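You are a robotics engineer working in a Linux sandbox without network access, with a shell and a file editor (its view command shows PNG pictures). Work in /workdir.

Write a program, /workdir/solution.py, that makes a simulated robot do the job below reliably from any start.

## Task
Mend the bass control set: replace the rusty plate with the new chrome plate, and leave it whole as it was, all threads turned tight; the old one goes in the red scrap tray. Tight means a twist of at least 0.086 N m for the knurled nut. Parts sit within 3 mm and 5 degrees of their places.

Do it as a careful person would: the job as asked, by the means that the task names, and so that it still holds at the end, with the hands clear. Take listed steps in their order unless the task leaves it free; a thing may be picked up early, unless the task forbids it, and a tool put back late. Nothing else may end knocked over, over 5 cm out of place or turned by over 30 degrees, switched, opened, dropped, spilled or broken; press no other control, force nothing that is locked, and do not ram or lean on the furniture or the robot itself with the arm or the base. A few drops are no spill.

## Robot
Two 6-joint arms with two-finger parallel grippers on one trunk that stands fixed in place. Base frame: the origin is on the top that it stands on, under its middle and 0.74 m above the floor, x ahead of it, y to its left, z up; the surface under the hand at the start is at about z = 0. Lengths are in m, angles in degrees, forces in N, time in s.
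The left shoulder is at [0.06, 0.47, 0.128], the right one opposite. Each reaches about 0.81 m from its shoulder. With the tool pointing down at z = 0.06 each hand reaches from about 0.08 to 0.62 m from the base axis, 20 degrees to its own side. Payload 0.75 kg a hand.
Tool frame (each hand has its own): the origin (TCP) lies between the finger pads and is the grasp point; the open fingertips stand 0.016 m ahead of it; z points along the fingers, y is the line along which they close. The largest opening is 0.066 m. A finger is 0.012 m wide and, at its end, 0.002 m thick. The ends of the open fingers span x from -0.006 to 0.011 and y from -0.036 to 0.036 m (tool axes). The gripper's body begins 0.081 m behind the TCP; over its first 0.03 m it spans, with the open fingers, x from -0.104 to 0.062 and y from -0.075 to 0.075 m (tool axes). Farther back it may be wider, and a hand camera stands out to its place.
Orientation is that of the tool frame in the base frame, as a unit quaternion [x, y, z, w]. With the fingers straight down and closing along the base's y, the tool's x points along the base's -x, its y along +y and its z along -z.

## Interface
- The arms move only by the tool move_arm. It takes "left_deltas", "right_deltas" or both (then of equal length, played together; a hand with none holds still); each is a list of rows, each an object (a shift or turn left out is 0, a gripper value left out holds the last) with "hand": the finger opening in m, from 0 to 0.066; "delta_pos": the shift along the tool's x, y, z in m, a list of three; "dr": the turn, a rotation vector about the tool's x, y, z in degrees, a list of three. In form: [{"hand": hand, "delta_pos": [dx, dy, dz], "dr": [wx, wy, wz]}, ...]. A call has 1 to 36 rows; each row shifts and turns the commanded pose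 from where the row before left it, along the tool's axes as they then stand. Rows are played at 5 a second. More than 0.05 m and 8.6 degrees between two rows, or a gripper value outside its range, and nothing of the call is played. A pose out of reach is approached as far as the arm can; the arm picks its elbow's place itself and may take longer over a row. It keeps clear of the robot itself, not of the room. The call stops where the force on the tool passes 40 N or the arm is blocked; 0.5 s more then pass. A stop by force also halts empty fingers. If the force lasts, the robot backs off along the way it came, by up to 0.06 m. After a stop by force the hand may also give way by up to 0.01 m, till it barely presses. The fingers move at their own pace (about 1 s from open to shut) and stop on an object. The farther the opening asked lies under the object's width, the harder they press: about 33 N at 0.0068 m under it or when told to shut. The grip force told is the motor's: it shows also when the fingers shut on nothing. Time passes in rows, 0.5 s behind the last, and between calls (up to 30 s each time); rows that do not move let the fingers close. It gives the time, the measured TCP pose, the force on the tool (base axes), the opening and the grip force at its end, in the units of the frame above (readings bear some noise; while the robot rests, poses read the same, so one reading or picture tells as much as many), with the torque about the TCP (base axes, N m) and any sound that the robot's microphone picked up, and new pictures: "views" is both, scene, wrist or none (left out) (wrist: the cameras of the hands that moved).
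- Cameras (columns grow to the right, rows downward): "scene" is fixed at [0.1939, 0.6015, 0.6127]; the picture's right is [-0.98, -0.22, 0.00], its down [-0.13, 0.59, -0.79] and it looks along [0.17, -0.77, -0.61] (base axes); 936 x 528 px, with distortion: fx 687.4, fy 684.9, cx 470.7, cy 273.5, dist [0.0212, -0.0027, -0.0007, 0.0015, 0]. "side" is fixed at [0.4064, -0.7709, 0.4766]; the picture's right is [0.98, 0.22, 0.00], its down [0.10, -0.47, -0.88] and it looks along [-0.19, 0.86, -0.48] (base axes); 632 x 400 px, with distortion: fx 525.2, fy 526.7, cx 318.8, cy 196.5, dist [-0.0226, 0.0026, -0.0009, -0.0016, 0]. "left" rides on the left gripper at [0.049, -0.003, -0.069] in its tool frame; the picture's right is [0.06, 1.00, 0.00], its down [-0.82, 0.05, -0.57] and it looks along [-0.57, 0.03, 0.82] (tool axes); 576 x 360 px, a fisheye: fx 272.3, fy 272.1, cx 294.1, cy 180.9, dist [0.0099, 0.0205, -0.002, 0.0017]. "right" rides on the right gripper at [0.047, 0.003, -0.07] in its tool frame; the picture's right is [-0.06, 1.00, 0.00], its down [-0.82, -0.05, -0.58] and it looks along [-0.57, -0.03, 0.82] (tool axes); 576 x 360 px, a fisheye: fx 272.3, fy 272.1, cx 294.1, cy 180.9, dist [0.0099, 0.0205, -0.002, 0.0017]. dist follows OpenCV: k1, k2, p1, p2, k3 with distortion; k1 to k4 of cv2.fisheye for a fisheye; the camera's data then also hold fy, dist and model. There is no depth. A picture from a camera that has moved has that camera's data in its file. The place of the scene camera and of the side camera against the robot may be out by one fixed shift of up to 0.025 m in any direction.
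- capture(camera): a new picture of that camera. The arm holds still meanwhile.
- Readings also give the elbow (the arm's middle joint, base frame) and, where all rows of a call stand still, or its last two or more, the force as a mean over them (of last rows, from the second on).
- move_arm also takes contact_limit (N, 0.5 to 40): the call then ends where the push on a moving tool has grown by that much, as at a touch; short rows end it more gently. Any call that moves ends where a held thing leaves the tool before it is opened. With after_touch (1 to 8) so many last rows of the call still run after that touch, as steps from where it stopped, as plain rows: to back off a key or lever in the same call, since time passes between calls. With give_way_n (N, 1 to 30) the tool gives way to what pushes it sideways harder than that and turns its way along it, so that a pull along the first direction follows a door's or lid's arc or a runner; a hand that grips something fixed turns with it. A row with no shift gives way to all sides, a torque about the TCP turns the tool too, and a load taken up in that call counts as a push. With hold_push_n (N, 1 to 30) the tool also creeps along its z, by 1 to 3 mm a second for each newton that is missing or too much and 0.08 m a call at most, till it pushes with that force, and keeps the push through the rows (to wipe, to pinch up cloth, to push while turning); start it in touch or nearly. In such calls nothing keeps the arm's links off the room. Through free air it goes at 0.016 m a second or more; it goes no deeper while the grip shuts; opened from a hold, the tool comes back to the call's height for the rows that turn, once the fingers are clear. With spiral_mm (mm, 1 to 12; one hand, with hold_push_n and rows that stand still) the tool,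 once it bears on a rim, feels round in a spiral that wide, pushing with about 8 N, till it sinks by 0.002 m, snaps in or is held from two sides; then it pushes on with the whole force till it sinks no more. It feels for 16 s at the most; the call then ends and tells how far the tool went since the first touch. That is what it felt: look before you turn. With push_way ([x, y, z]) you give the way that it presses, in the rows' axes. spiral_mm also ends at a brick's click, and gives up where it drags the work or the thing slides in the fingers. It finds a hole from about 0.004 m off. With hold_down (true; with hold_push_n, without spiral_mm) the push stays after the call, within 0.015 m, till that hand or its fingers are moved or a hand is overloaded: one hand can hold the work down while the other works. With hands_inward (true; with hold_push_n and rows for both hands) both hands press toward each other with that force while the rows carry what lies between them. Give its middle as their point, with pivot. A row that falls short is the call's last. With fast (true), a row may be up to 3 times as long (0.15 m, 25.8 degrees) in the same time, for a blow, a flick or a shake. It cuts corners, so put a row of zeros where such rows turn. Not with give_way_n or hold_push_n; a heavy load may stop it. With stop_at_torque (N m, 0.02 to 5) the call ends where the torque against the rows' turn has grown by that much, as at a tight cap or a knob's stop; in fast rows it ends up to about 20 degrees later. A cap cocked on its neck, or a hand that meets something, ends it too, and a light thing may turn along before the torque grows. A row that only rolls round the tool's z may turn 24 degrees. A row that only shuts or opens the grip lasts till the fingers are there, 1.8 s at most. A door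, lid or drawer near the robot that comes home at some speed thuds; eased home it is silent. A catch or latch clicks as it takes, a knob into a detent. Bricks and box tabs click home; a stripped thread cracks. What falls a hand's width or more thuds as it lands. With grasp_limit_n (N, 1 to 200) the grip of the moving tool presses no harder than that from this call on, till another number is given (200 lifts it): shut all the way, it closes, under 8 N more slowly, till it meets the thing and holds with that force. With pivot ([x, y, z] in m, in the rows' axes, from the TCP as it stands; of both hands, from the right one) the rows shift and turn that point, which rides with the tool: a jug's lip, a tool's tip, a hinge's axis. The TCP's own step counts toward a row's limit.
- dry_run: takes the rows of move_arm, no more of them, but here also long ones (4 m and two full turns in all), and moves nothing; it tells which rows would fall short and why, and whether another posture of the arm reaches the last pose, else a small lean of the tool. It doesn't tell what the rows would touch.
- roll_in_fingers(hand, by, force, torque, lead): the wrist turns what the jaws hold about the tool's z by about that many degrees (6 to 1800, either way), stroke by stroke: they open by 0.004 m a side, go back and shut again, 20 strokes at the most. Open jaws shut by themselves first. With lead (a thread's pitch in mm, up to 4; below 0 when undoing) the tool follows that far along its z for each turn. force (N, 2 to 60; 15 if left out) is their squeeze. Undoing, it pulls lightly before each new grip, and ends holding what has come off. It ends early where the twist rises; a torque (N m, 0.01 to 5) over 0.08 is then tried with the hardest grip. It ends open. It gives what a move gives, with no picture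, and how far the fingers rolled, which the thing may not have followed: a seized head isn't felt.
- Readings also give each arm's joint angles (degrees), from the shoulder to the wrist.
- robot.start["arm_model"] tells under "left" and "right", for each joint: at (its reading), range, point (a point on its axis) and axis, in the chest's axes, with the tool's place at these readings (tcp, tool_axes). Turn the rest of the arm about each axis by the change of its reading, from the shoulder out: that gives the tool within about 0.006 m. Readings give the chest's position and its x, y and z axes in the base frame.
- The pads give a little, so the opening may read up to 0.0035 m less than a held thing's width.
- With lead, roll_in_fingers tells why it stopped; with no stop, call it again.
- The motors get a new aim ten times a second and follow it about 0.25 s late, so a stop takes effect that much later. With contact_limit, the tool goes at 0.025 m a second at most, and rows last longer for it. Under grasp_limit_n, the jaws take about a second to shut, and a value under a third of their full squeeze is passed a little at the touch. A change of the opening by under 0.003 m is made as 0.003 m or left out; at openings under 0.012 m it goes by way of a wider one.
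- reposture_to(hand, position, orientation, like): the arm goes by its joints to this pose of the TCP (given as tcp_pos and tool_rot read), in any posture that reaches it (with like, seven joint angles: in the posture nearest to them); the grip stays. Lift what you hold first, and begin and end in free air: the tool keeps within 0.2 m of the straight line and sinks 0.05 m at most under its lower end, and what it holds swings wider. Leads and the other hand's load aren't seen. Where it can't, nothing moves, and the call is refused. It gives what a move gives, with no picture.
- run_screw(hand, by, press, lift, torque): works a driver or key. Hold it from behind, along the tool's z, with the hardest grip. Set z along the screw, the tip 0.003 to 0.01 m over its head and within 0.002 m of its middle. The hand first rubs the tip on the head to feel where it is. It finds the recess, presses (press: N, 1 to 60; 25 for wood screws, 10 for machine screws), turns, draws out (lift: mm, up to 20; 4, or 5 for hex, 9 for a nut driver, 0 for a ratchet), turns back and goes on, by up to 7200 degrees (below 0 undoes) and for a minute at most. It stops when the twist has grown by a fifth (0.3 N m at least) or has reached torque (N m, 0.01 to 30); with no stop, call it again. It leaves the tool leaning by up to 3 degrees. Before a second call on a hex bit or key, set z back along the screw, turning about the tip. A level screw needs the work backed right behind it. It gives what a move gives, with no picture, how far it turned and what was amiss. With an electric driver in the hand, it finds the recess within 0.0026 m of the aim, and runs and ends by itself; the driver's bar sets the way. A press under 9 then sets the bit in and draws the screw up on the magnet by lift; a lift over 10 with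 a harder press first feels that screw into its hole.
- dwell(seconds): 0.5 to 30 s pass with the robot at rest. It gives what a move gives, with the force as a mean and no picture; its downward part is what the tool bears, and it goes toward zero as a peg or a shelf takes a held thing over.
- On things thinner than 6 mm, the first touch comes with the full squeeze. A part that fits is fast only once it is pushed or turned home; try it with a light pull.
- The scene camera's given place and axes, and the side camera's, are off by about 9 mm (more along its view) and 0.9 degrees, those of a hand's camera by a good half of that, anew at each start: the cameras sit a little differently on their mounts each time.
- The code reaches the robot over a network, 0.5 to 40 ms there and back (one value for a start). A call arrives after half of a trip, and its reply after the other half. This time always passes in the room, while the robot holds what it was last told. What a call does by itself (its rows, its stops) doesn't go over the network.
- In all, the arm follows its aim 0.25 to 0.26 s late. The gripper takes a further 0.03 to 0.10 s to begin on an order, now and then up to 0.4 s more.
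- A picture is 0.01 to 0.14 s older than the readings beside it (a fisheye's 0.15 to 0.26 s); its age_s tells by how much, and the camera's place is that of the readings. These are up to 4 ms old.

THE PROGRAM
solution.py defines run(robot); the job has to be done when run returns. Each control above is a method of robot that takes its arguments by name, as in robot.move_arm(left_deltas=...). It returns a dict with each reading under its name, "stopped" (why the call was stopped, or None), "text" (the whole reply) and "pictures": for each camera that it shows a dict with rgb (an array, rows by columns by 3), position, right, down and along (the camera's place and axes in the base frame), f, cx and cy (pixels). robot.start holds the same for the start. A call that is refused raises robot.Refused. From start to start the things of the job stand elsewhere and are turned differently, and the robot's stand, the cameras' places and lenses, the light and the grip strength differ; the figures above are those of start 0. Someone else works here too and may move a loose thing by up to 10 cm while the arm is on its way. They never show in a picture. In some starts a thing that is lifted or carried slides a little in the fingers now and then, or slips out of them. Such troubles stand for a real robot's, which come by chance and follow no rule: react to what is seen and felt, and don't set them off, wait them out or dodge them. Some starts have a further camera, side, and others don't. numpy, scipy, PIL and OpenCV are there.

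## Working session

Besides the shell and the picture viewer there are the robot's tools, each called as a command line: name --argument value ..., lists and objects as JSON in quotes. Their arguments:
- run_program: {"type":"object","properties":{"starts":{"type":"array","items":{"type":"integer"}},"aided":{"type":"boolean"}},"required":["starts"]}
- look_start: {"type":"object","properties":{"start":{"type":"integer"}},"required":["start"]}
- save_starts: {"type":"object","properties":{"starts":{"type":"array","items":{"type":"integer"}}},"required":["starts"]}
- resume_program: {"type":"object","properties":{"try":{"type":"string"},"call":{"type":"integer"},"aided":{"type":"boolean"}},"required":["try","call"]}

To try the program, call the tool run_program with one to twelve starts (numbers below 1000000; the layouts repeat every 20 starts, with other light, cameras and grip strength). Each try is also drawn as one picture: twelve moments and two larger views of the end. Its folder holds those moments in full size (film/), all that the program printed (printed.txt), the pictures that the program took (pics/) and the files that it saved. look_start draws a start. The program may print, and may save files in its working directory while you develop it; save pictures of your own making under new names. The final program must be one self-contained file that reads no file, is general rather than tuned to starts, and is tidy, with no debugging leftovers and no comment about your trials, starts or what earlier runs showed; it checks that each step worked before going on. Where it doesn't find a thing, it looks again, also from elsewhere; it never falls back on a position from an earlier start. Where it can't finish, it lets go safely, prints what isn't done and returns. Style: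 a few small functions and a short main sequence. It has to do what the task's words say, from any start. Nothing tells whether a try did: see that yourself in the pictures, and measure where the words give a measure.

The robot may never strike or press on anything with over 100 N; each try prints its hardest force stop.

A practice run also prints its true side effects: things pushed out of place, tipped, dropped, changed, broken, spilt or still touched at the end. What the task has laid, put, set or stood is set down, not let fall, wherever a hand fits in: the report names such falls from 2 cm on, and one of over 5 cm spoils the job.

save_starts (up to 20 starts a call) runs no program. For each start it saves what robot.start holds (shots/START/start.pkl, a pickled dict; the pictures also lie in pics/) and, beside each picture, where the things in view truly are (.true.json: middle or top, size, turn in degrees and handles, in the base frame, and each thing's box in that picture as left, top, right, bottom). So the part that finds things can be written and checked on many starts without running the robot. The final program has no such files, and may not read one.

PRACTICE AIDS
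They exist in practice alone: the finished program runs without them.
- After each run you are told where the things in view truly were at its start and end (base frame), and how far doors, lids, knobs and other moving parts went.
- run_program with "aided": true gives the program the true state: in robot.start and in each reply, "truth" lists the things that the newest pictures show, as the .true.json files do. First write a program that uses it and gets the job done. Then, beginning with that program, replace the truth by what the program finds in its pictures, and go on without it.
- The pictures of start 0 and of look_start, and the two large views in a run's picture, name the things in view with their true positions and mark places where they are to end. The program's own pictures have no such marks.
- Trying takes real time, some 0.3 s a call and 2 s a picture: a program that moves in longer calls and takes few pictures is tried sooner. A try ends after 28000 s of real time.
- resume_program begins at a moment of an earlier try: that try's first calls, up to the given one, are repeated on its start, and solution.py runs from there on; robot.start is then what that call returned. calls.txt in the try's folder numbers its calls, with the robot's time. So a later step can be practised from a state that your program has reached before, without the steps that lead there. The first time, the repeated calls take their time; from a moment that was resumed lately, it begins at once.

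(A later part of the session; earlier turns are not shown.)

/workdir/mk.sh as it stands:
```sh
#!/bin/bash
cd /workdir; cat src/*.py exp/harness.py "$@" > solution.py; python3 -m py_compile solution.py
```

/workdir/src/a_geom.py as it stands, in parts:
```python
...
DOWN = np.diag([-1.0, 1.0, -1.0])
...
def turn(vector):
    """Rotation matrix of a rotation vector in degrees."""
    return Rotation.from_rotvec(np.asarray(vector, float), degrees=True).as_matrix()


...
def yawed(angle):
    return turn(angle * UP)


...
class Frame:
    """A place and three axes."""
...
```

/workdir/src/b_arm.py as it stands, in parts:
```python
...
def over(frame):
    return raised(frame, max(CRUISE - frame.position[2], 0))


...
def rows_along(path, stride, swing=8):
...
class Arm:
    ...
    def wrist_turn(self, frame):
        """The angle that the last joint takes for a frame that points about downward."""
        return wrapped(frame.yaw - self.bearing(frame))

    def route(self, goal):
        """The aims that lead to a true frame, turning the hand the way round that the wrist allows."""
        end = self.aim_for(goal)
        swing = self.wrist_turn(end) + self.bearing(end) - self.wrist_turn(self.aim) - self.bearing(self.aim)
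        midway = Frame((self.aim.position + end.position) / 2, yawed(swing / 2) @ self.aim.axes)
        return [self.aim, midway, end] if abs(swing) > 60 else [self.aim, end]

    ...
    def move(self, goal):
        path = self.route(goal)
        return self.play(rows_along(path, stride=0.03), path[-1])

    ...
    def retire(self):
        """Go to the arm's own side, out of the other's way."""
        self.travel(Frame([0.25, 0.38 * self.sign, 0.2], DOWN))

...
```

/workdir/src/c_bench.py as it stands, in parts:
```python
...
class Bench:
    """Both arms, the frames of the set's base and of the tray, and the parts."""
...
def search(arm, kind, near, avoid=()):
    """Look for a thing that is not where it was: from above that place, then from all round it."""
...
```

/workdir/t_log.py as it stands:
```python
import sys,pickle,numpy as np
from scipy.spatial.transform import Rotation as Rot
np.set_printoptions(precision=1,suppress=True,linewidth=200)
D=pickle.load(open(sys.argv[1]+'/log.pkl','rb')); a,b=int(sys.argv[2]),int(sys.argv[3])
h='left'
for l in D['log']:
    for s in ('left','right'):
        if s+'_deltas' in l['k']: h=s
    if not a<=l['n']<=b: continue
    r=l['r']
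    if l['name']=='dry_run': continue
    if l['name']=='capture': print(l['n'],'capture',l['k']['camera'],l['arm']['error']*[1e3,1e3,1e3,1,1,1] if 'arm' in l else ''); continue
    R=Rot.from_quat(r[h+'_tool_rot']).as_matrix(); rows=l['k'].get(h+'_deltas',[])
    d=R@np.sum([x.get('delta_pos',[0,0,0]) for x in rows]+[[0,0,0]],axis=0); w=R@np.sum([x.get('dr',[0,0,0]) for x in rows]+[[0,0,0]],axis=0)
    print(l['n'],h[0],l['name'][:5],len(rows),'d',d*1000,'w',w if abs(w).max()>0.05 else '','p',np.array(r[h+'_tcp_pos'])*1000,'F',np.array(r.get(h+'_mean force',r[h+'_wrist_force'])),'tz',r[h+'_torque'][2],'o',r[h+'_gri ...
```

run_program --starts '[32,33,34,35,36,37,38,39,22,26]'

```text
start 32: the program ran to its end; ended at 1960 s after 2051 calls; force stops 0; side effects: none; picture: runs/036_start32/film.png
truly, at the start (base frame, m): chrome plate middle [0.283, 0.27, 0.019], turned 22.0 degrees; knurled nut middle [0.366, 0.162, 0.039], turned -90.0 degrees; dome knob middle [0.366, 0.162, 0.053], turned -90.0 degrees; knurled nut middle [0.366, 0.11, 0.039], turned -90.0 degrees; dome knob middle [0.366, 0.11, 0.053], turned -90.0 degrees; knurled nut middle [0.366, 0.058, 0.039], turned -90.0 degrees; dome knob middle [0.366, 0.058, 0.053], turned -90.0 degrees; rusty plate middle [0.366, 0.11, 0.035], turned -90.0 degrees; red scrap tray top [0.461, 0.079, 0.004], turned 170.0 degrees; scrap tray middle [0.461, 0.079, 0.014], turned 170.0 degrees; plate rest middle [0.283, 0.27, 0.009], turned -68.0 degrees; leaflet middle [0.636, 0.106, 0.133], turned -90.0 degrees; ferrite bar middle [0.296, -0.33, 0.018], turned -90.0 degrees; keeper bar middle [0.351, -0.33, 0.018], turned -90.0 degrees; ribbed board middle [0.351, -0.33, 0.007], turned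 -90.0 degrees; keeper bar middle [0.406, -0.33, 0.018], turned -90.0 degrees
truly, at the end (base frame, m): chrome plate middle [0.366, 0.111, 0.035], turned -90.0 degrees; knurled nut middle [0.366, 0.162, 0.039], turned 129.0 degrees; dome knob middle [0.366, 0.162, 0.053], turned -90.0 degrees; knurled nut middle [0.366, 0.11, 0.039], turned 124.0 degrees; dome knob middle [0.366, 0.11, 0.053], turned -90.0 degrees; knurled nut middle [0.366, 0.058, 0.039], turned 166.0 degrees; dome knob middle [0.366, 0.058, 0.053], turned -91.0 degrees; rusty plate middle [0.463, 0.078, 0.005], turned -99.0 degrees; red scrap tray top [0.462, 0.077, 0.004], turned 170.0 degrees; ferrite bar middle [0.296, -0.33, 0.018], turned -90.0 degrees; pickup base middle [0.291, -0.51, 0.023], turned -90.0 degrees; keeper bar middle [0.351, -0.33, 0.018], turned -90.0 degrees; plate rest middle [0.283, 0.27, 0.009], turned -68.0 degrees; ribbed board middle [0.351, -0.33, 0.007], turned -90.0 degrees; keeper bar middle [0.406, -0.33, 0.018], turned -90.0 degrees; pickup shell middle [0.411, -0.51, 0.011], turned -90.0 degrees
The chrome plate is fitted, its nuts are tight, the knobs are on and the rusty plate is in the tray.
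calls 2051 real 921

start 33: the program ran to its end; ended at 2112 s after 2189 calls; force stops 0; side effects: none; picture: runs/036_start33/film.png
truly, at the start (base frame, m): chrome plate middle [0.414, 0.293, 0.019], turned 24.0 degrees; knurled nut middle [0.366, 0.112, 0.039], turned -90.0 degrees; dome knob middle [0.366, 0.112, 0.053], turned -90.0 degrees; knurled nut middle [0.366, 0.06, 0.039], turned -90.0 degrees; dome knob middle [0.366, 0.06, 0.053], turned -90.0 degrees; knurled nut middle [0.366, 0.008, 0.039], turned -90.0 degrees; dome knob middle [0.366, 0.008, 0.053], turned -90.0 degrees; rusty plate middle [0.366, 0.06, 0.035], turned -90.0 degrees; red scrap tray top [0.369, -0.138, 0.004], turned -58.0 degrees; plate rest middle [0.414, 0.293, 0.009], turned -66.0 degrees; scrap tray middle [0.369, -0.138, 0.014], turned -58.0 degrees; leaflet middle [0.632, 0.099, 0.133], turned -91.0 degrees; keeper bar middle [0.351, -0.38, 0.018], turned -90.0 degrees; ferrite bar middle [0.296, -0.38, 0.018], turned -90.0 degrees; keeper bar middle [0.406, -0.38, 0.018], turned -90.0 degrees; ribbed board middle [0.351, -0.38, 0.007], turned -90.0 degrees
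truly, at the end (base frame, m): chrome plate middle [0.366, 0.061, 0.035], turned -90.0 degrees; knurled nut middle [0.366, 0.112, 0.039], turned 124.0 degrees; dome knob middle [0.366, 0.112, 0.053], turned -90.0 degrees; knurled nut middle [0.366, 0.06, 0.039], turned 146.0 degrees; dome knob middle [0.366, 0.06, 0.053], turned -112.0 degrees; knurled nut middle [0.366, 0.008, 0.039], turned 163.0 degrees; dome knob middle [0.366, 0.008, 0.053], turned -133.0 degrees; rusty plate middle [0.369, -0.127, 0.005], turned 33.0 degrees; red scrap tray top [0.368, -0.134, 0.004], turned -58.0 degrees; ferrite bar middle [0.296, -0.38, 0.018], turned -90.0 degrees; keeper bar middle [0.351, -0.38, 0.018], turned -90.0 degrees; ribbed board middle [0.351, -0.38, 0.007], turned -90.0 degrees; keeper bar middle [0.406, -0.38, 0.018], turned -90.0 degrees; pickup base middle [0.291, -0.56, 0.023], turned -90.0 degrees; plate rest middle [0.414, 0.293, 0.009], turned -66.0 degrees; pickup shell middle [0.411, -0.56, 0.011], turned -90.0 degrees
The chrome plate is fitted, its nuts are tight, the knobs are on and the rusty plate is in the tray.
calls 2189 real 972

start 34: the program ran to its end; ended at 2086 s after 2190 calls; force stops 0; side effects: none; picture: runs/036_start34/film.png
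truly, at the start (base frame, m): chrome plate middle [0.129, 0.092, 0.019], turned -15.0 degrees; knurled nut middle [0.266, 0.062, 0.039], turned -90.0 degrees; dome knob middle [0.266, 0.062, 0.053], turned -90.0 degrees; knurled nut middle [0.266, 0.01, 0.039], turned -90.0 degrees; dome knob middle [0.266, 0.01, 0.053], turned -90.0 degrees; knurled nut middle [0.266, -0.042, 0.039], turned -90.0 degrees; dome knob middle [0.266, -0.042, 0.053], turned -90.0 degrees; rusty plate middle [0.266, 0.01, 0.035], turned -90.0 degrees; red scrap tray top [0.295, -0.193, 0.004], turned -94.0 degrees; leaflet middle [0.48, 0.091, 0.133], turned -86.0 degrees; scrap tray middle [0.295, -0.193, 0.014], turned -94.0 degrees; plate rest middle [0.129, 0.092, 0.009], turned -105.0 degrees; keeper bar middle [0.306, -0.43, 0.018], turned -90.0 degrees; keeper bar middle [0.251, -0.43, 0.018], turned -90.0 degrees; ribbed board middle [0.251, -0.43, 0.007], turned -90.0 degrees; ferrite bar middle [0.196, -0.43, 0.018], turned -90.0 degrees
truly, at the end (base frame, m): chrome plate middle [0.267, 0.01, 0.035], turned -90.0 degrees; knurled nut middle [0.266, 0.062, 0.039], turned 106.0 degrees; dome knob middle [0.266, 0.062, 0.053], turned -89.0 degrees; knurled nut middle [0.266, 0.01, 0.039], turned 154.0 degrees; dome knob middle [0.266, 0.01, 0.053], turned -89.0 degrees; knurled nut middle [0.266, -0.042, 0.039], turned 139.0 degrees; dome knob middle [0.266, -0.042, 0.053], turned -87.0 degrees; rusty plate middle [0.297, -0.194, 0.005], turned 176.0 degrees; red scrap tray top [0.296, -0.195, 0.004], turned -94.0 degrees; keeper bar middle [0.251, -0.43, 0.018], turned -90.0 degrees; ferrite bar middle [0.196, -0.43, 0.018], turned -90.0 degrees; keeper bar middle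 [0.306, -0.43, 0.018], turned -90.0 degrees; ribbed board middle [0.251, -0.43, 0.007], turned -90.0 degrees; scrap tray middle [0.296, -0.195, 0.014], turned -94.0 degrees; pickup base middle [0.191, -0.61, 0.023], turned -90.0 degrees; pickup shell middle [0.311, -0.61, 0.011], turned -90.0 degrees
The chrome plate is fitted, its nuts are tight, the knobs are on and the rusty plate is in the tray.
calls 2190 real 977

start 35: the program ran to its end; ended at 2112 s after 2235 calls; force stops 0; side effects: none; picture: runs/036_start35/film.png
truly, at the start (base frame, m): chrome plate middle [0.31, 0.283, 0.019], turned -35.0 degrees; knurled nut middle [0.366, 0.112, 0.039], turned -90.0 degrees; dome knob middle [0.366, 0.112, 0.053], turned -90.0 degrees; knurled nut middle [0.366, 0.06, 0.039], turned -90.0 degrees; dome knob middle [0.366, 0.06, 0.053], turned -90.0 degrees; knurled nut middle [0.366, 0.008, 0.039], turned -90.0 degrees; dome knob middle [0.366, 0.008, 0.053], turned -90.0 degrees; rusty plate middle [0.366, 0.06, 0.035], turned -90.0 degrees; red scrap tray top [0.34, -0.166, 0.004], turned -90.0 degrees; scrap tray middle [0.34, -0.166, 0.014], turned -90.0 degrees; plate rest middle [0.31, 0.283, 0.009], turned -125.0 degrees; leaflet middle [0.602, 0.089, 0.133], turned -89.0 degrees; keeper bar middle [0.351, -0.38, 0.018], turned -90.0 degrees; ferrite bar middle [0.296, -0.38, 0.018], turned -90.0 degrees; keeper bar middle [0.406, -0.38, 0.018], turned -90.0 degrees; ribbed board middle [0.351, -0.38, 0.007], turned -90.0 degrees
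truly, at the end (base frame, m): chrome plate middle [0.366, 0.061, 0.035], turned -90.0 degrees; knurled nut middle [0.366, 0.112, 0.039], turned 125.0 degrees; dome knob middle [0.366, 0.112, 0.053], turned -91.0 degrees; knurled nut middle [0.366, 0.06, 0.039], turned 158.0 degrees; dome knob middle [0.366, 0.06, 0.053], turned -93.0 degrees; knurled nut middle [0.366, 0.008, 0.039], turned 115.0 degrees; dome knob middle [0.366, 0.008, 0.053], turned -91.0 degrees; rusty plate middle [0.342, -0.165, 0.005], turned -179.0 degrees; red scrap tray top [0.341, -0.168, 0.004], turned -90.0 degrees; ferrite bar middle [0.296, -0.38, 0.018], turned -90.0 degrees; keeper bar middle [0.351, -0.38, 0.018], turned -90.0 degrees; ribbed board middle [0.351, -0.38, 0.007], turned -90.0 degrees; plate rest middle [0.31, 0.283, 0.009], turned -125.0 degrees; keeper bar middle [0.406, -0.38, 0.018], turned -90.0 degrees; pickup base middle [0.291, -0.56, 0.023], turned -90.0 degrees; pickup shell middle [0.411, -0.56, 0.011], turned -90.0 degrees
950 seat_chrome_plate Trouble('the chrome plate slipped out of the fingers')
The chrome plate is fitted, its nuts are tight, the knobs are on and the rusty plate is in the tray.
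calls 2235 real 965

start 36: the program ran to its end; ended at 2026 s after 2142 calls; force stops 0; side effects: none; picture: runs/036_start36/film.png
truly, at the start (base frame, m): chrome plate middle [0.289, 0.198, 0.019], turned 20.0 degrees; knurled nut middle [0.316, 0.012, 0.039], turned -90.0 degrees; dome knob middle [0.316, 0.012, 0.053], turned -90.0 degrees; knurled nut middle [0.316, -0.04, 0.039], turned -90.0 degrees; dome knob middle [0.316, -0.04, 0.053], turned -90.0 degrees; knurled nut middle [0.316, -0.092, 0.039], turned -90.0 degrees; dome knob middle [0.316, -0.092, 0.053], turned -90.0 degrees; rusty plate middle [0.316, -0.04, 0.035], turned -90.0 degrees; red scrap tray top [0.339, -0.219, 0.004], turned -105.0 degrees; scrap tray middle [0.339, -0.219, 0.014], turned -105.0 degrees; plate rest middle [0.289, 0.198, 0.009], turned -70.0 degrees; leaflet middle [0.589, 0.068, 0.133], turned -91.0 degrees; keeper bar middle [0.301, -0.48, 0.018], turned -90.0 degrees; keeper bar middle [0.356, -0.48, 0.018], turned -90.0 degrees; ferrite bar middle [0.246, -0.48, 0.018], turned -90.0 degrees; ribbed board middle [0.301, -0.48, 0.007], turned -90.0 degrees
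truly, at the end (base frame, m): chrome plate middle [0.316, -0.039, 0.035], turned -90.0 degrees; knurled nut middle [0.316, 0.012, 0.039], turned 159.0 degrees; dome knob middle [0.316, 0.012, 0.053], turned -90.0 degrees; knurled nut middle [0.316, -0.04, 0.039], turned 135.0 degrees; dome knob middle [0.316, -0.04, 0.053], turned -90.0 degrees; knurled nut middle [0.316, -0.092, 0.039], turned 139.0 degrees; dome knob middle [0.316, -0.092, 0.053], turned -89.0 degrees; rusty plate middle [0.341, -0.219, 0.005], turned 164.0 degrees; red scrap tray top [0.34, -0.22, 0.004], turned -105.0 degrees; ferrite bar middle [0.246, -0.48, 0.018], turned -90.0 degrees; keeper bar middle [0.301, -0.48, 0.018], turned -90.0 degrees; ribbed board middle [0.301, -0.48, 0.007], turned -90.0 degrees; keeper bar middle [0.356, -0.48, 0.018], turned -90.0 degrees; scrap tray middle [0.34, -0.22, 0.014], turned -105.0 degrees; plate rest middle [0.289, 0.198, 0.009], turned -70.0 degrees; pickup base middle [0.241, -0.66, 0.023], turned -90.0 degrees
The chrome plate is fitted, its nuts are tight, the knobs are on and the rusty plate is in the tray.
calls 2142 real 936

start 37: the program ran to its end; ended at 2057 s after 2214 calls; force stops 0; side effects: none; picture: runs/036_start37/film.png
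truly, at the start (base frame, m): chrome plate middle [0.331, 0.16, 0.019], turned 0.0 degrees; knurled nut middle [0.316, 0.062, 0.039], turned -90.0 degrees; dome knob middle [0.316, 0.062, 0.053], turned -90.0 degrees; knurled nut middle [0.316, 0.01, 0.039], turned -90.0 degrees; dome knob middle [0.316, 0.01, 0.053], turned -90.0 degrees; knurled nut middle [0.316, -0.042, 0.039], turned -90.0 degrees; dome knob middle [0.316, -0.042, 0.053], turned -90.0 degrees; rusty plate middle [0.316, 0.01, 0.035], turned -90.0 degrees; red scrap tray top [0.227, -0.177, 0.004], turned -105.0 degrees; plate rest middle [0.331, 0.16, 0.009], turned -90.0 degrees; scrap tray middle [0.227, -0.177, 0.014], turned -105.0 degrees; leaflet middle [0.581, -0.086, 0.133], turned -95.0 degrees; keeper bar middle [0.301, -0.43, 0.018], turned -90.0 degrees; keeper bar middle [0.356, -0.43, 0.018], turned -90.0 degrees; ferrite bar middle [0.246, -0.43, 0.018], turned -90.0 degrees; ribbed board middle [0.301, -0.43, 0.007], turned -90.0 degrees
truly, at the end (base frame, m): chrome plate middle [0.316, 0.01, 0.035], turned -91.0 degrees; knurled nut middle [0.316, 0.062, 0.039], turned 161.0 degrees; dome knob middle [0.316, 0.062, 0.053], turned -90.0 degrees; knurled nut middle [0.316, 0.01, 0.039], turned 163.0 degrees; dome knob middle [0.316, 0.01, 0.053], turned -90.0 degrees; knurled nut middle [0.316, -0.042, 0.039], turned 135.0 degrees; dome knob middle [0.316, -0.042, 0.053], turned -90.0 degrees; rusty plate middle [0.226, -0.172, 0.005], turned 164.0 degrees; red scrap tray top [0.228, -0.175, 0.004], turned -105.0 degrees; ferrite bar middle [0.246, -0.43, 0.018], turned -90.0 degrees; keeper bar middle [0.301, -0.43, 0.018], turned -90.0 degrees; ribbed board middle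 [0.301, -0.43, 0.007], turned -90.0 degrees; keeper bar middle [0.356, -0.43, 0.018], turned -90.0 degrees; scrap tray middle [0.228, -0.175, 0.014], turned -105.0 degrees; pickup base middle [0.241, -0.61, 0.023], turned -90.0 degrees; plate rest middle [0.33, 0.159, 0.009], turned -90.0 degrees
The chrome plate is fitted, its nuts are tight, the knobs are on and the rusty plate is in the tray.
calls 2214 real 954

start 38: the program ran to its end; ended at 2017 s after 2158 calls; force stops 0; side effects: none; picture: runs/036_start38/film.png
truly, at the start (base frame, m): chrome plate middle [0.378, 0.251, 0.019], turned 19.0 degrees; knurled nut middle [0.366, 0.112, 0.039], turned -90.0 degrees; dome knob middle [0.366, 0.112, 0.053], turned -90.0 degrees; knurled nut middle [0.366, 0.06, 0.039], turned -90.0 degrees; dome knob middle [0.366, 0.06, 0.053], turned -90.0 degrees; knurled nut middle [0.366, 0.008, 0.039], turned -90.0 degrees; dome knob middle [0.366, 0.008, 0.053], turned -90.0 degrees; rusty plate middle [0.366, 0.06, 0.035], turned -90.0 degrees; red scrap tray top [0.299, -0.156, 0.004], turned -62.0 degrees; scrap tray middle [0.299, -0.156, 0.014], turned -62.0 degrees; plate rest middle [0.378, 0.251, 0.009], turned -71.0 degrees; leaflet middle [0.601, 0.04, 0.133], turned -88.0 degrees; keeper bar middle [0.351, -0.38, 0.018], turned -90.0 degrees; ferrite bar middle [0.296, -0.38, 0.018], turned -90.0 degrees; keeper bar middle [0.406, -0.38, 0.018], turned -90.0 degrees; ribbed board middle [0.351, -0.38, 0.007], turned -90.0 degrees
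truly, at the end (base frame, m): chrome plate middle [0.366, 0.06, 0.035], turned -90.0 degrees; knurled nut middle [0.366, 0.112, 0.039], turned 125.0 degrees; dome knob middle [0.366, 0.112, 0.053], turned -90.0 degrees; knurled nut middle [0.366, 0.06, 0.039], turned 166.0 degrees; dome knob middle [0.366, 0.06, 0.053], turned -91.0 degrees; knurled nut middle [0.366, 0.008, 0.039], turned -135.0 degrees; dome knob middle [0.366, 0.008, 0.053], turned -90.0 degrees; rusty plate middle [0.297, -0.148, 0.005], turned -151.0 degrees; red scrap tray top [0.301, -0.156, 0.004], turned -62.0 degrees; ferrite bar middle [0.296, -0.38, 0.018], turned -90.0 degrees; keeper bar middle [0.351, -0.38, 0.018], turned -90.0 degrees; ribbed board middle [0.351, -0.38, 0.007], turned -90.0 degrees; keeper bar middle [0.406, -0.38, 0.018], turned -90.0 degrees; pickup base middle [0.291, -0.56, 0.023], turned -90.0 degrees; plate rest middle [0.378, 0.251, 0.009], turned -71.0 degrees; scrap tray middle [0.301, -0.156, 0.014], turned -62.0 degrees
The chrome plate is fitted, its nuts are tight, the knobs are on and the rusty plate is in the tray.
calls 2158 real 947

start 39: the program ran to its end; ended at 2017 s after 2152 calls; force stops 0; side effects: none; picture: runs/036_start39/film.png
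truly, at the start (base frame, m): chrome plate middle [0.144, 0.181, 0.019], turned 5.0 degrees; knurled nut middle [0.266, 0.062, 0.039], turned -90.0 degrees; dome knob middle [0.266, 0.062, 0.053], turned -90.0 degrees; knurled nut middle [0.266, 0.01, 0.039], turned -90.0 degrees; dome knob middle [0.266, 0.01, 0.053], turned -90.0 degrees; knurled nut middle [0.266, -0.042, 0.039], turned -90.0 degrees; dome knob middle [0.266, -0.042, 0.053], turned -90.0 degrees; rusty plate middle [0.266, 0.01, 0.035], turned -90.0 degrees; red scrap tray top [0.217, -0.156, 0.004], turned -120.0 degrees; scrap tray middle [0.217, -0.156, 0.014], turned -120.0 degrees; leaflet middle [0.48, 0.039, 0.133], turned -84.0 degrees; plate rest middle [0.144, 0.181, 0.009], turned -85.0 degrees; keeper bar middle [0.306, -0.43, 0.018], turned -90.0 degrees; keeper bar middle [0.251, -0.43, 0.018], turned -90.0 degrees; ribbed board middle [0.251, -0.43, 0.007], turned -90.0 degrees; ferrite bar middle [0.196, -0.43, 0.018], turned -90.0 degrees
truly, at the end (base frame, m): chrome plate middle [0.266, 0.011, 0.035], turned -90.0 degrees; knurled nut middle [0.266, 0.062, 0.039], turned 156.0 degrees; dome knob middle [0.2, 0.06, 0.009], turned -90.0 degrees; knurled nut middle [0.266, 0.01, 0.039], turned 154.0 degrees; dome knob middle [0.132, 0.033, 0.009], turned -92.0 degrees; knurled nut middle [0.266, -0.042, 0.039], turned 72.0 degrees; dome knob middle [0.266, -0.042, 0.053], turned -91.0 degrees; rusty plate middle [0.219, -0.154, 0.005], turned -31.0 degrees; red scrap tray top [0.217, -0.156, 0.004], turned -120.0 degrees; keeper bar middle [0.251, -0.43, 0.018], turned -90.0 degrees; keeper bar middle [0.306, -0.43, 0.018], turned -90.0 degrees; ferrite bar middle [0.196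, -0.43, 0.018], turned -90.0 degrees; ribbed board middle [0.251, -0.43, 0.007], turned -90.0 degrees; scrap tray middle [0.217, -0.156, 0.014], turned -120.0 degrees; plate rest middle [0.144, 0.181, 0.009], turned -85.0 degrees; pickup shell middle [0.311, -0.61, 0.011], turned -90.0 degrees
1900 pick_up Trouble('the knob is no longer under the hand')
1964 pick_up Trouble('the knob is out of reach')
2010 pick_up Trouble('the knob is out of reach')
2055 pick_up Trouble('the knob is out of reach')
2104 pick_up Trouble('the knob is out of reach')
2150 pick_up Trouble('the knob is out of reach')
Stopped, as the knob is out of reach. Not done: push knob 2 on; push knob 3 on.
calls 2152 real 955

start 22: the program ran to its end; ended at 2128 s after 2295 calls; force stops 0; side effects: none; picture: runs/036_start22/film.png
truly, at the start (base frame, m): chrome plate middle [0.242, 0.136, 0.019], turned -10.0 degrees; knurled nut middle [0.366, 0.112, 0.039], turned -90.0 degrees; dome knob middle [0.366, 0.112, 0.053], turned -90.0 degrees; knurled nut middle [0.366, 0.06, 0.039], turned -90.0 degrees; dome knob middle [0.366, 0.06, 0.053], turned -90.0 degrees; knurled nut middle [0.366, 0.008, 0.039], turned -90.0 degrees; dome knob middle [0.366, 0.008, 0.053], turned -90.0 degrees; rusty plate middle [0.366, 0.06, 0.035], turned -90.0 degrees; red scrap tray top [0.34, -0.152, 0.004], turned -96.0 degrees; scrap tray middle [0.34, -0.152, 0.014], turned -96.0 degrees; plate rest middle [0.242, 0.136, 0.009], turned -100.0 degrees; leaflet middle [0.588, 0.034, 0.133], turned -89.0 degrees; keeper bar middle [0.351, -0.38, 0.018], turned -90.0 degrees; ferrite bar middle [0.296, -0.38, 0.018], turned -90.0 degrees; keeper bar middle [0.406, -0.38, 0.018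], turned -90.0 degrees; ribbed board middle [0.351, -0.38, 0.007], turned -90.0 degrees
truly, at the end (base frame, m): chrome plate middle [0.366, 0.06, 0.035], turned -90.0 degrees; knurled nut middle [0.366, 0.112, 0.039], turned 130.0 degrees; dome knob middle [0.366, 0.112, 0.053], turned -91.0 degrees; knurled nut middle [0.366, 0.06, 0.039], turned -13.0 degrees; dome knob middle [0.366, 0.06, 0.053], turned -89.0 degrees; knurled nut middle [0.366, 0.008, 0.039], turned -115.0 degrees; dome knob middle [0.366, 0.008, 0.053], turned -91.0 degrees; rusty plate middle [0.343, -0.16, 0.005], turned 173.0 degrees; red scrap tray top [0.343, -0.153, 0.004], turned -96.0 degrees; ferrite bar middle [0.296, -0.38, 0.018], turned -90.0 degrees; keeper bar middle [0.351, -0.38, 0.018], turned -90.0 degrees; ribbed board middle [0.351, -0.38, 0.007], turned -90.0 degrees; keeper bar middle [0.406, -0.38, 0.018], turned -90.0 degrees; pickup base middle [0.291, -0.56, 0.023], turned -90.0 degrees; pickup shell middle [0.411, -0.56, 0.011], turned -90.0 degrees; plate rest middle [0.242, 0.137, 0.009], turned -100.0 degrees
The chrome plate is fitted, its nuts are tight, the knobs are on and the rusty plate is in the tray.
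calls 2295 real 997

start 26: the program ran to its end; ended at 2072 s after 2126 calls; force stops 0; side effects: none; picture: runs/036_start26/film.png
truly, at the start (base frame, m): chrome plate middle [0.331, 0.147, 0.019], turned -19.0 degrees; knurled nut middle [0.316, 0.012, 0.039], turned -90.0 degrees; dome knob middle [0.316, 0.012, 0.053], turned -90.0 degrees; knurled nut middle [0.316, -0.04, 0.039], turned -90.0 degrees; dome knob middle [0.316, -0.04, 0.053], turned -90.0 degrees; knurled nut middle [0.316, -0.092, 0.039], turned -90.0 degrees; dome knob middle [0.316, -0.092, 0.053], turned -90.0 degrees; rusty plate middle [0.316, -0.04, 0.035], turned -90.0 degrees; red scrap tray top [0.292, -0.256, 0.004], turned -88.0 degrees; scrap tray middle [0.292, -0.256, 0.014], turned -88.0 degrees; plate rest middle [0.331, 0.147, 0.009], turned -109.0 degrees; leaflet middle [0.598, -0.103, 0.133], turned -91.0 degrees; keeper bar middle [0.301, -0.48, 0.018], turned -90.0 degrees; keeper bar middle [0.356, -0.48, 0.018], turned -90.0 degrees; ferrite bar middle [0.246, -0.48, 0.018], turned -90.0 degrees; ribbed board middle [0.301, -0.48, 0.007], turned -90.0 degrees
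truly, at the end (base frame, m): chrome plate middle [0.316, -0.04, 0.035], turned -91.0 degrees; knurled nut middle [0.316, 0.012, 0.039], turned 159.0 degrees; dome knob middle [0.316, 0.012, 0.053], turned -90.0 degrees; knurled nut middle [0.316, -0.04, 0.039], turned 143.0 degrees; dome knob middle [0.316, -0.04, 0.053], turned -90.0 degrees; knurled nut middle [0.316, -0.092, 0.039], turned 136.0 degrees; dome knob middle [0.316, -0.092, 0.053], turned -89.0 degrees; rusty plate middle [0.294, -0.254, 0.005], turned -176.0 degrees; red scrap tray top [0.294, -0.258, 0.004], turned -88.0 degrees; ferrite bar middle [0.246, -0.48, 0.018], turned -90.0 degrees; keeper bar middle [0.301, -0.48, 0.018], turned -90.0 degrees; ribbed board middle [0.301, -0.48, 0.007], turned -90.0 degrees; scrap tray middle [0.294, -0.258, 0.014], turned -88.0 degrees; keeper bar middle [0.356, -0.48, 0.018], turned -90.0 degrees; plate rest middle [0.331, 0.148, 0.009], turned -109.0 degrees; pickup base middle [0.241, -0.66, 0.023], turned -90.0 degrees
The chrome plate is fitted, its nuts are tight, the knobs are on and the rusty plate is in the tray.
calls 2126 real 959
```

```bash
cd /workdir && awk '$1>=905 && $1<=1075' runs/036_start35/trace.txt | cut -c1-160; python3 t_log.py runs/036_start35 938 951 | cut -c1-130
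```

```text
 905       find chrome plate r30 [307.5 283.    0. ] [ 0.   0.  57.6] d [-2. -2.] s 0.92
 908     fit_outline [308.7 282.4  16.1] [   0.2   -0.2 -123.7] d [ 1.2 -0.6 -1.9 -0.  -0.2 -1.2] q 0.96
 908     correct l [ 0.1  1.1 -0.5  1.2 -2.   0.   1. ]
 921     glide True miss [-0.7  0.8  0.7  0.  -0.1  0.2] l tip [308.  283.1  41.7] F [ 1. -2.  4.] w 45.6
 923     fit_outline [308.1 283.7  18. ] [   0.4   -0.4 -123.1] d [-0.5  1.3 -0.  -0.1 -0.4  0.6] q 0.97
 923     correct l [ 0.4  1.  -0.5  1.4 -1.6 -0.   1. ]
 932     glide True miss [-0.8  0.6 -0.2  0.5  0.6  0.2] l tip [307.2 284.4  10.8] F [-2.  0.  3.] w 45.6
 937     grasp True l tip [307.3 284.5  10.7] F [-0. -1.  1.] w 31.0
 946     glide True miss [-1.1  0.9  0.6  0.6  1.  -0.1] l tip [305.9 285.5  26.4] F [-0.  0. -7.] w 31.0
 948     fit_outline [2.  0.1 8.7] [-0.9 -1.  90. ] d [-1.   0.1 -0.3  0.1 -1.2 -0. ] q 0.88
 948   >> seat_chrome_plate chrome plate63.0
 950     [move_arm] stopped in row 5 (left hand): the held thing left the tool; the commanded pose is now the measured one
 950     !! seat_chrome_plate Trouble('the chrome plate slipped out of the fingers')
 950 >> back_off
 966   glide True miss [-1.1  0.7  0.9  0.5  0.8 -0.1] l tip [304.  286.8 119.1] F [-1.  1. -5.] w 9.9
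 966 >> fit_chrome_plate
 966   >> pick_up_plate chrome plate63.0
 966     >> choose_plate_grip
 971     >> hover
 976       find chrome plate r30 [314.4 279.3   0. ] [  -0.    -0.  -125.9] d [ 8. -6.] s 0.51
 981       find chrome plate r30 [314.4 279.3   0. ] [  -0.    -0.  -125.9] d [0. 0.] s 0.77
 984     fit_outline [311.3 280.8   7.2] [   0.3   -0.3 -125. ] d [-3.2  1.4  7.2 -0.1 -0.3  0.9] q 0.63
 984     correct l [ 1.   0.8 -7.7  1.5 -1.2  0.   1. ]
1000     glide True miss [ 0.4 -0.6  0.1 -0.1 -0.1  0.1] l tip [311.7 280.2  23. ] F [ 2. -1.  3.] w 45.9
1002     fit_outline [308.2 284.7  10.4] [   0.     0.  -124.4] d [-3.1  3.9 10.4  0.   0.   0.6] q 0.99
1002     correct l [  1.    0.8 -18.1   1.5  -1.2   0.    1. ]
1010     glide True miss [ 0.7  0.5 -0.4  0.  -0.1  0.2] l tip [308.9 285.2  -7.4] F [ 1. -1.  3.] w 45.9
1015     grasp True l tip [308.5 285.7  -7.8] F [-2.  0. -1.] w 31.0
1024     glide True miss [-1.4  0.8  0.   0.7  1.  -0.1] l tip [306.8 286.7   7.2] F [-0. -0. -5.] w 31.0
1026     fit_outline [2.7 0.1 8.2] [-0.3 -0.  90. ] d [-0.3  0.1 -0.8 -0.2 -0.2  0. ] q 0.88
1026   >> seat_chrome_plate chrome plate63.0
1029     >> approach
1033       fit_base [33 32 47] d [-1.1 -0.2 16.6  0.2 -0.9 -0.2]
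1033       correct l [-0.2  0.6 -1.6  1.6 -2.1 -0.   1.2]
1037       fit_base [10 32 33] d [ 0.2  0.2 -0.2 -0.   0.  -0.1]
1037       correct l [ 0.   0.8 -1.8  1.6 -2.1 -0.   1.3]
1039     fit_outline [2.3 0.  8. ] [-0.3 -0.1 90.1] d [-0.3 -0.1 -0.1  0.1 -0.   0.1] q 0.46
1050     glide True miss [-0.2  0.2 -0.4 -0.5 -0.5 -0.1] l tip [365.3  63.4  51.8] F [ 2. -4.  2.] w 31.0
1055     glide True miss [ 0.2  0.5  0.  -0.5 -0.5  0. ] l tip [365.7  63.7  39.2] F [ 2. -3.  3.] w 31.0
1072     glide True miss [-0.4  1.4  0.3  1.1  1.   0.2] l tip [365.1  65.3  59.3] F [-0.  2. -6.] w 45.9
1073     >> approach
938 l move_ 1 d [0.  0.  2.5] w  p [309.2 282.   27.2] F [ 0.8 -1.  -2.7] tz 0.0 o 0.031
939 l move_ 1 d [ 0.3 -0.2  2.5] w  p [308.2 282.8  27.5] F [ 0.6  1.  -5.1] tz 0.01 o 0.031
940 l move_ 1 d [ 0.8 -0.6  2.5] w  p [306.9 283.5  27.9] F [-2.7  0.7 -5. ] tz 0.03 o 0.031
941 l move_ 1 d [ 1.2 -0.7  2.5] w  p [307.6 283.1  30.2] F [-1.3  0.5 -6.9] tz 0.1 o 0.031
942 l move_ 1 d [ 0.2 -0.1  2.5] w  p [307.7 283.2  32.9] F [-0.6 -1.  -6.5] tz 0.09 o 0.031
943 l move_ 1 d [ 0.1 -0.1  2.5] w  p [308.  282.9  36.1] F [-1.8 -0.2 -6. ] tz 0.05 o 0.031
944 l move_ 1 d [-0.1  0.1  2.5] w  p [307.1 283.4  38.1] F [-1.6  0.2 -7.1] tz 0.01 o 0.031
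945 l move_ 1 d [ 0.5 -0.3  2.5] w  p [307.5 283.2  40.5] F [-0.9  0.5 -7.2] tz 0.06 o 0.031
946 l move_ 1 d [ 0.  -0.   1.7] w  p [308.5 282.6  42.8] F [-0.5  0.  -7.2] tz 0.03 o 0.031
947 l dwell 0 d [0. 0. 0.] w  p [308.9 282.4  43.2] F [-1.1  0.5 -6.4] tz 0.03 o 0.031
948 capture left [ 0.4  1.  -0.5  1.4 -1.6 -0. ]
950 l move_ 5 d [ 1.1 -0.5 71.3] w  p [307.9 283.  114.7] F [ 0.7 -0.3  0.7] tz -0.02 o 0.0
951 l dwell 0 d [0. 0. 0.] w  p [307.9 283.1 114.6] F [ 0.3 -0.1  0.9] tz 0.01 o 0.0
```

```bash
cd /workdir && awk '$1>=1850 && $1<=1965' runs/036_start39/trace.txt | cut -c1-200; cat runs/036_start39/printed.txt | tail -3; grep -n "heard" runs/036_start35/calls.txt | head -3
```

```text
1850     glide False miss [-0.1 -0.7  7.  -0.1 -0.   0.2] r tip [264.5 -46.7  44.8] F [-2. -6.  8.] w 18.9
1850     touch -0.0
1858     [move_arm] heard: snap
1858     press dz 3.8 r tip [264.6 -46.7  43.8] F [-2. -4. 21.] w 18.9
1872     glide True miss [ 0.5  0.2 -0.7 -0.3  0.1 -0.1] r tip [267.3 -40.7  63.3] F [ 1.  0. -6.] w 33.8
1873 >> put_back knob5.9
1873   >> pick_up knob5.9
1876     >> hover
1880       find knob r30 [195.8   3.1   0. ] [0.  0.  0.7] d [0.8 0. ] s 0.98
1898     glide True miss [-0.7  1.1  0.9 -0.3 -0.1 -0.1] l tip [195.2   4.1  35.9] F [ 1. -1.  4.] w 33.8
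1900     find knob r8 [195.8  -4.9   0. ] [0.  0.  0.7] d [ 0. -8.] s -0.50
1900     !! pick_up Trouble('the knob is no longer under the hand')
1900 >> back_off
1916   glide True miss [-0.9  0.2  1.   0.9  0.5  0. ] l tip [193.9   5.1  55.9] F [ 0. -3. -4.] w 45.8
1917 >> put_back knob5.9
1917   >> pick_up knob5.9
1918     >> hover
1922       find knob r30 [223.   15.1   0. ] [0.  0.  0.7] d [27.2 12. ] s -0.48
1922       >> search
1937         find knob r140 [128.6  26.3   0. ] [0.  0.  0.7] d [-67.2  23.2] s 0.83
1938       [move_arm] left hand out of reach, approached as far as the arm can: row 3 (row 3: the arm would meet the robot's body; short by 0.025 m and 0.0 degrees)
1941       find knob r30 [127.   27.9   0. ] [0.  0.  0.7] d [-1.6  1.6] s 0.94
1944     [dry] left hand would fall short: row 1, 2 (row 1: the arm would meet the robot's body; short by 0.046 m and 1.0 degrees; no clear posture reaches the last pose from 
1945     [dry] left hand would fall short: row 1, 2 (row 1: the arm would meet the robot's body; short by 0.046 m and 24.0 degrees; no clear posture reaches the last pose from
1946     [dry] left hand would fall short: row 1, 2 (row 1: the arm would meet the robot's body; short by 0.047 m and 25.0 degrees; no clear posture reaches the last pose from
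1947     [dry] left hand would fall short: row 1, 2 (row 1: the arm would meet the robot's body; short by 0.047 m and 48.0 degrees; no clear posture reaches the last pose from
1948     [dry] left hand would fall short: row 1, 2 (row 1: the arm would meet the robot's body; short by 0.048 m and 49.0 degrees; no clear posture reaches the last pose from
1949     [dry] left hand would fall short: row 1, 2, 3 (row 1: the arm would meet the robot's body; short by 0.023 m and 36.0 degrees; no clear posture reaches the last pose f
1952     >> hover
1953       [move_arm] right hand out of reach, approached as far as the arm can: row 12 (row 12: the arm would meet the robot's body; short by 0.012 m and 0.0 degrees)
1956       find knob r30 [129.4  27.1   0. ] [0.  0.  0.7] d [ 2.4 -0.8] s 0.88
1959     [dry] right hand would fall short: row 1, 2 (row 1: the arm would meet the robot's body; short by 0.097 m and 0.0 degrees; no clear posture reaches the last pose from
1960     [dry] right hand would fall short: row 1, 2 (row 1: the arm would meet the robot's body; short by 0.099 m and 25.0 degrees; no clear posture reaches the last pose fro
1961     [dry] right hand would fall short: row 1, 2 (row 1: the arm would meet the robot's body; short by 0.096 m and 25.0 degrees; no clear posture reaches the last pose fro
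1962     [dry] right hand would fall short: row 1, 2 (row 1: the arm would meet the robot's body; short by 0.095 m and 49.0 degrees; no clear posture reaches the last pose fro
1963     [dry] right hand would fall short: row 1, 2 (row 1: the arm would meet the robot's body; short by 0.099 m and 49.0 degrees; no clear posture reaches the last pose fro
1964     [dry] right hand would fall short: row 1, 2, 3 (row 1: the arm would meet the robot's body; short by 0.049 m and 36.0 degrees; no clear posture reaches the last pose 
1964     !! pick_up Trouble('the knob is out of reach')
1964 >> back_off
2150 pick_up Trouble('the knob is out of reach')
Stopped, as the knob is out of reach. Not done: push knob 2 on; push knob 3 on.
calls 2152 real 955
```

```bash
cd /workdir && cat > exp/x3.py <<'E'

def main(robot):
    import re
    bench=Bench(robot)
    for arm in bench.arms: arm.retire()
    arm=bench.arms[0]
    arm.move(Frame([0.25,0.15,0.12],DOWN))
    for y in (-0.1,-0.04,0.02,0.08,0.14,0.22):
        for x in (0.10,0.13,0.16):
            out=[]
            for lean in (0,15,30):
                s=''
                for yaw in (-180,-150,-120,-90,-60,-30,0,30,60,90):
                    goal=Frame([x,y,0.016],turn([0,lean,0])@yawed(yaw)@DOWN)
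                    if abs(arm.wrist_turn(goal))>155: s+='w'; continue
                    rows=rows_along(arm.route(over(goal))+[goal],stride=1,swing=180)
                    t=robot._r.dry_run(left_deltas=rows)['text']
                    s+='.' if 'short' not in t else ('o' if not re.search(r'row[ \d,]*\b%d \('%len(rows),t) else ('X' if 'body' in t else 'S'))
                out.append(s)
            print(x,y,' '.join(out))
E
./mk.sh exp/x3.py
```

```text
(no output)
```

run_program --starts '[19]' --aided true

```text
start 19: the program ran to its end; ended at 24 s after 499 calls; force stops 0; side effects: none; picture: runs/037_start19/film.png
truly, at the start (base frame, m): chrome plate middle [0.144, 0.181, 0.019], turned 5.0 degrees; knurled nut middle [0.266, 0.062, 0.039], turned -90.0 degrees; dome knob middle [0.266, 0.062, 0.053], turned -90.0 degrees; knurled nut middle [0.266, 0.01, 0.039], turned -90.0 degrees; dome knob middle [0.266, 0.01, 0.053], turned -90.0 degrees; knurled nut middle [0.266, -0.042, 0.039], turned -90.0 degrees; dome knob middle [0.266, -0.042, 0.053], turned -90.0 degrees; rusty plate middle [0.266, 0.01, 0.035], turned -90.0 degrees; red scrap tray top [0.217, -0.156, 0.004], turned -120.0 degrees; leaflet middle [0.48, 0.039, 0.133], turned -84.0 degrees; scrap tray middle [0.217, -0.156, 0.014], turned -120.0 degrees; plate rest middle [0.144, 0.181, 0.009], turned -85.0 degrees; keeper bar middle [0.251, -0.43, 0.018], turned -90.0 degrees; keeper bar middle [0.306, -0.43, 0.018], turned -90.0 degrees; ferrite bar middle [0.196, -0.43, 0.018], turned -90.0 degrees; ribbed board middle [0.251, -0.43, 0.007], turned -90.0 degrees
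truly, at the end (base frame, m): chrome plate middle [0.144, 0.181, 0.019], turned 5.0 degrees; knurled nut middle [0.266, 0.062, 0.039], turned -90.0 degrees; dome knob middle [0.266, 0.062, 0.053], turned -90.0 degrees; knurled nut middle [0.266, 0.01, 0.039], turned -90.0 degrees; dome knob middle [0.266, 0.01, 0.053], turned -90.0 degrees; knurled nut middle [0.266, -0.042, 0.039], turned -90.0 degrees; dome knob middle [0.266, -0.042, 0.053], turned -90.0 degrees; rusty plate middle [0.266, 0.01, 0.035], turned -90.0 degrees; red scrap tray top [0.217, -0.156, 0.004], turned -120.0 degrees; plate rest middle [0.144, 0.181, 0.009], turned -85.0 degrees; keeper bar middle [0.251, -0.43, 0.018], turned -90.0 degrees; ferrite bar middle [0.196, -0.43, 0.018], turned -90.0 degrees; keeper bar middle [0.306, -0.43, 0.018], turned -90.0 degrees; ribbed board middle [0.251, -0.43, 0.007], turned -90.0 degrees; leaflet middle [0.48, 0.039, 0.133], turned -84.0 degrees; scrap tray middle [0.217, -0.156, 0.014], turned -120.0 degrees
0.1 -0.1 XXXXXXXXXw XXXXXXXXXw .......o.w
0.13 -0.1 XXXXXXXXXw XXXXXXXXXw ooooooooow
0.16 -0.1 XXXXXXXXXw ooooooooow SSSSSSSSSw
0.1 -0.04 XXXXXXXXXw XXXXXXXXXw .........w
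0.13 -0.04 XXXXXXXXXw .........w .........w
0.16 -0.04 XXXXXXXXXw .........w .........w
0.1 0.02 XXXXXXXXXw XXXXXXXXXw .........w
0.13 0.02 XXXXXXXXXw .........w .........w
0.16 0.02 XXXXXXXXXw .........w .........w
0.1 0.08 XXXXXXXXXw XXX......w .........w
0.13 0.08 XXXXXXXXXw .........w .........w
0.16 0.08 .........w .........w ..........
0.1 0.14 XXXXXXXXXw .........w .........w
0.13 0.14 XXXXXXXXXw .........w ..........
0.16 0.14 .........w .........w ..........
0.1 0.22 XXXXXXXXXw .........w ..........
0.13 0.22 .........w .......... ..........
0.16 0.22 .........w .......... ..........
calls 5 real 45
```

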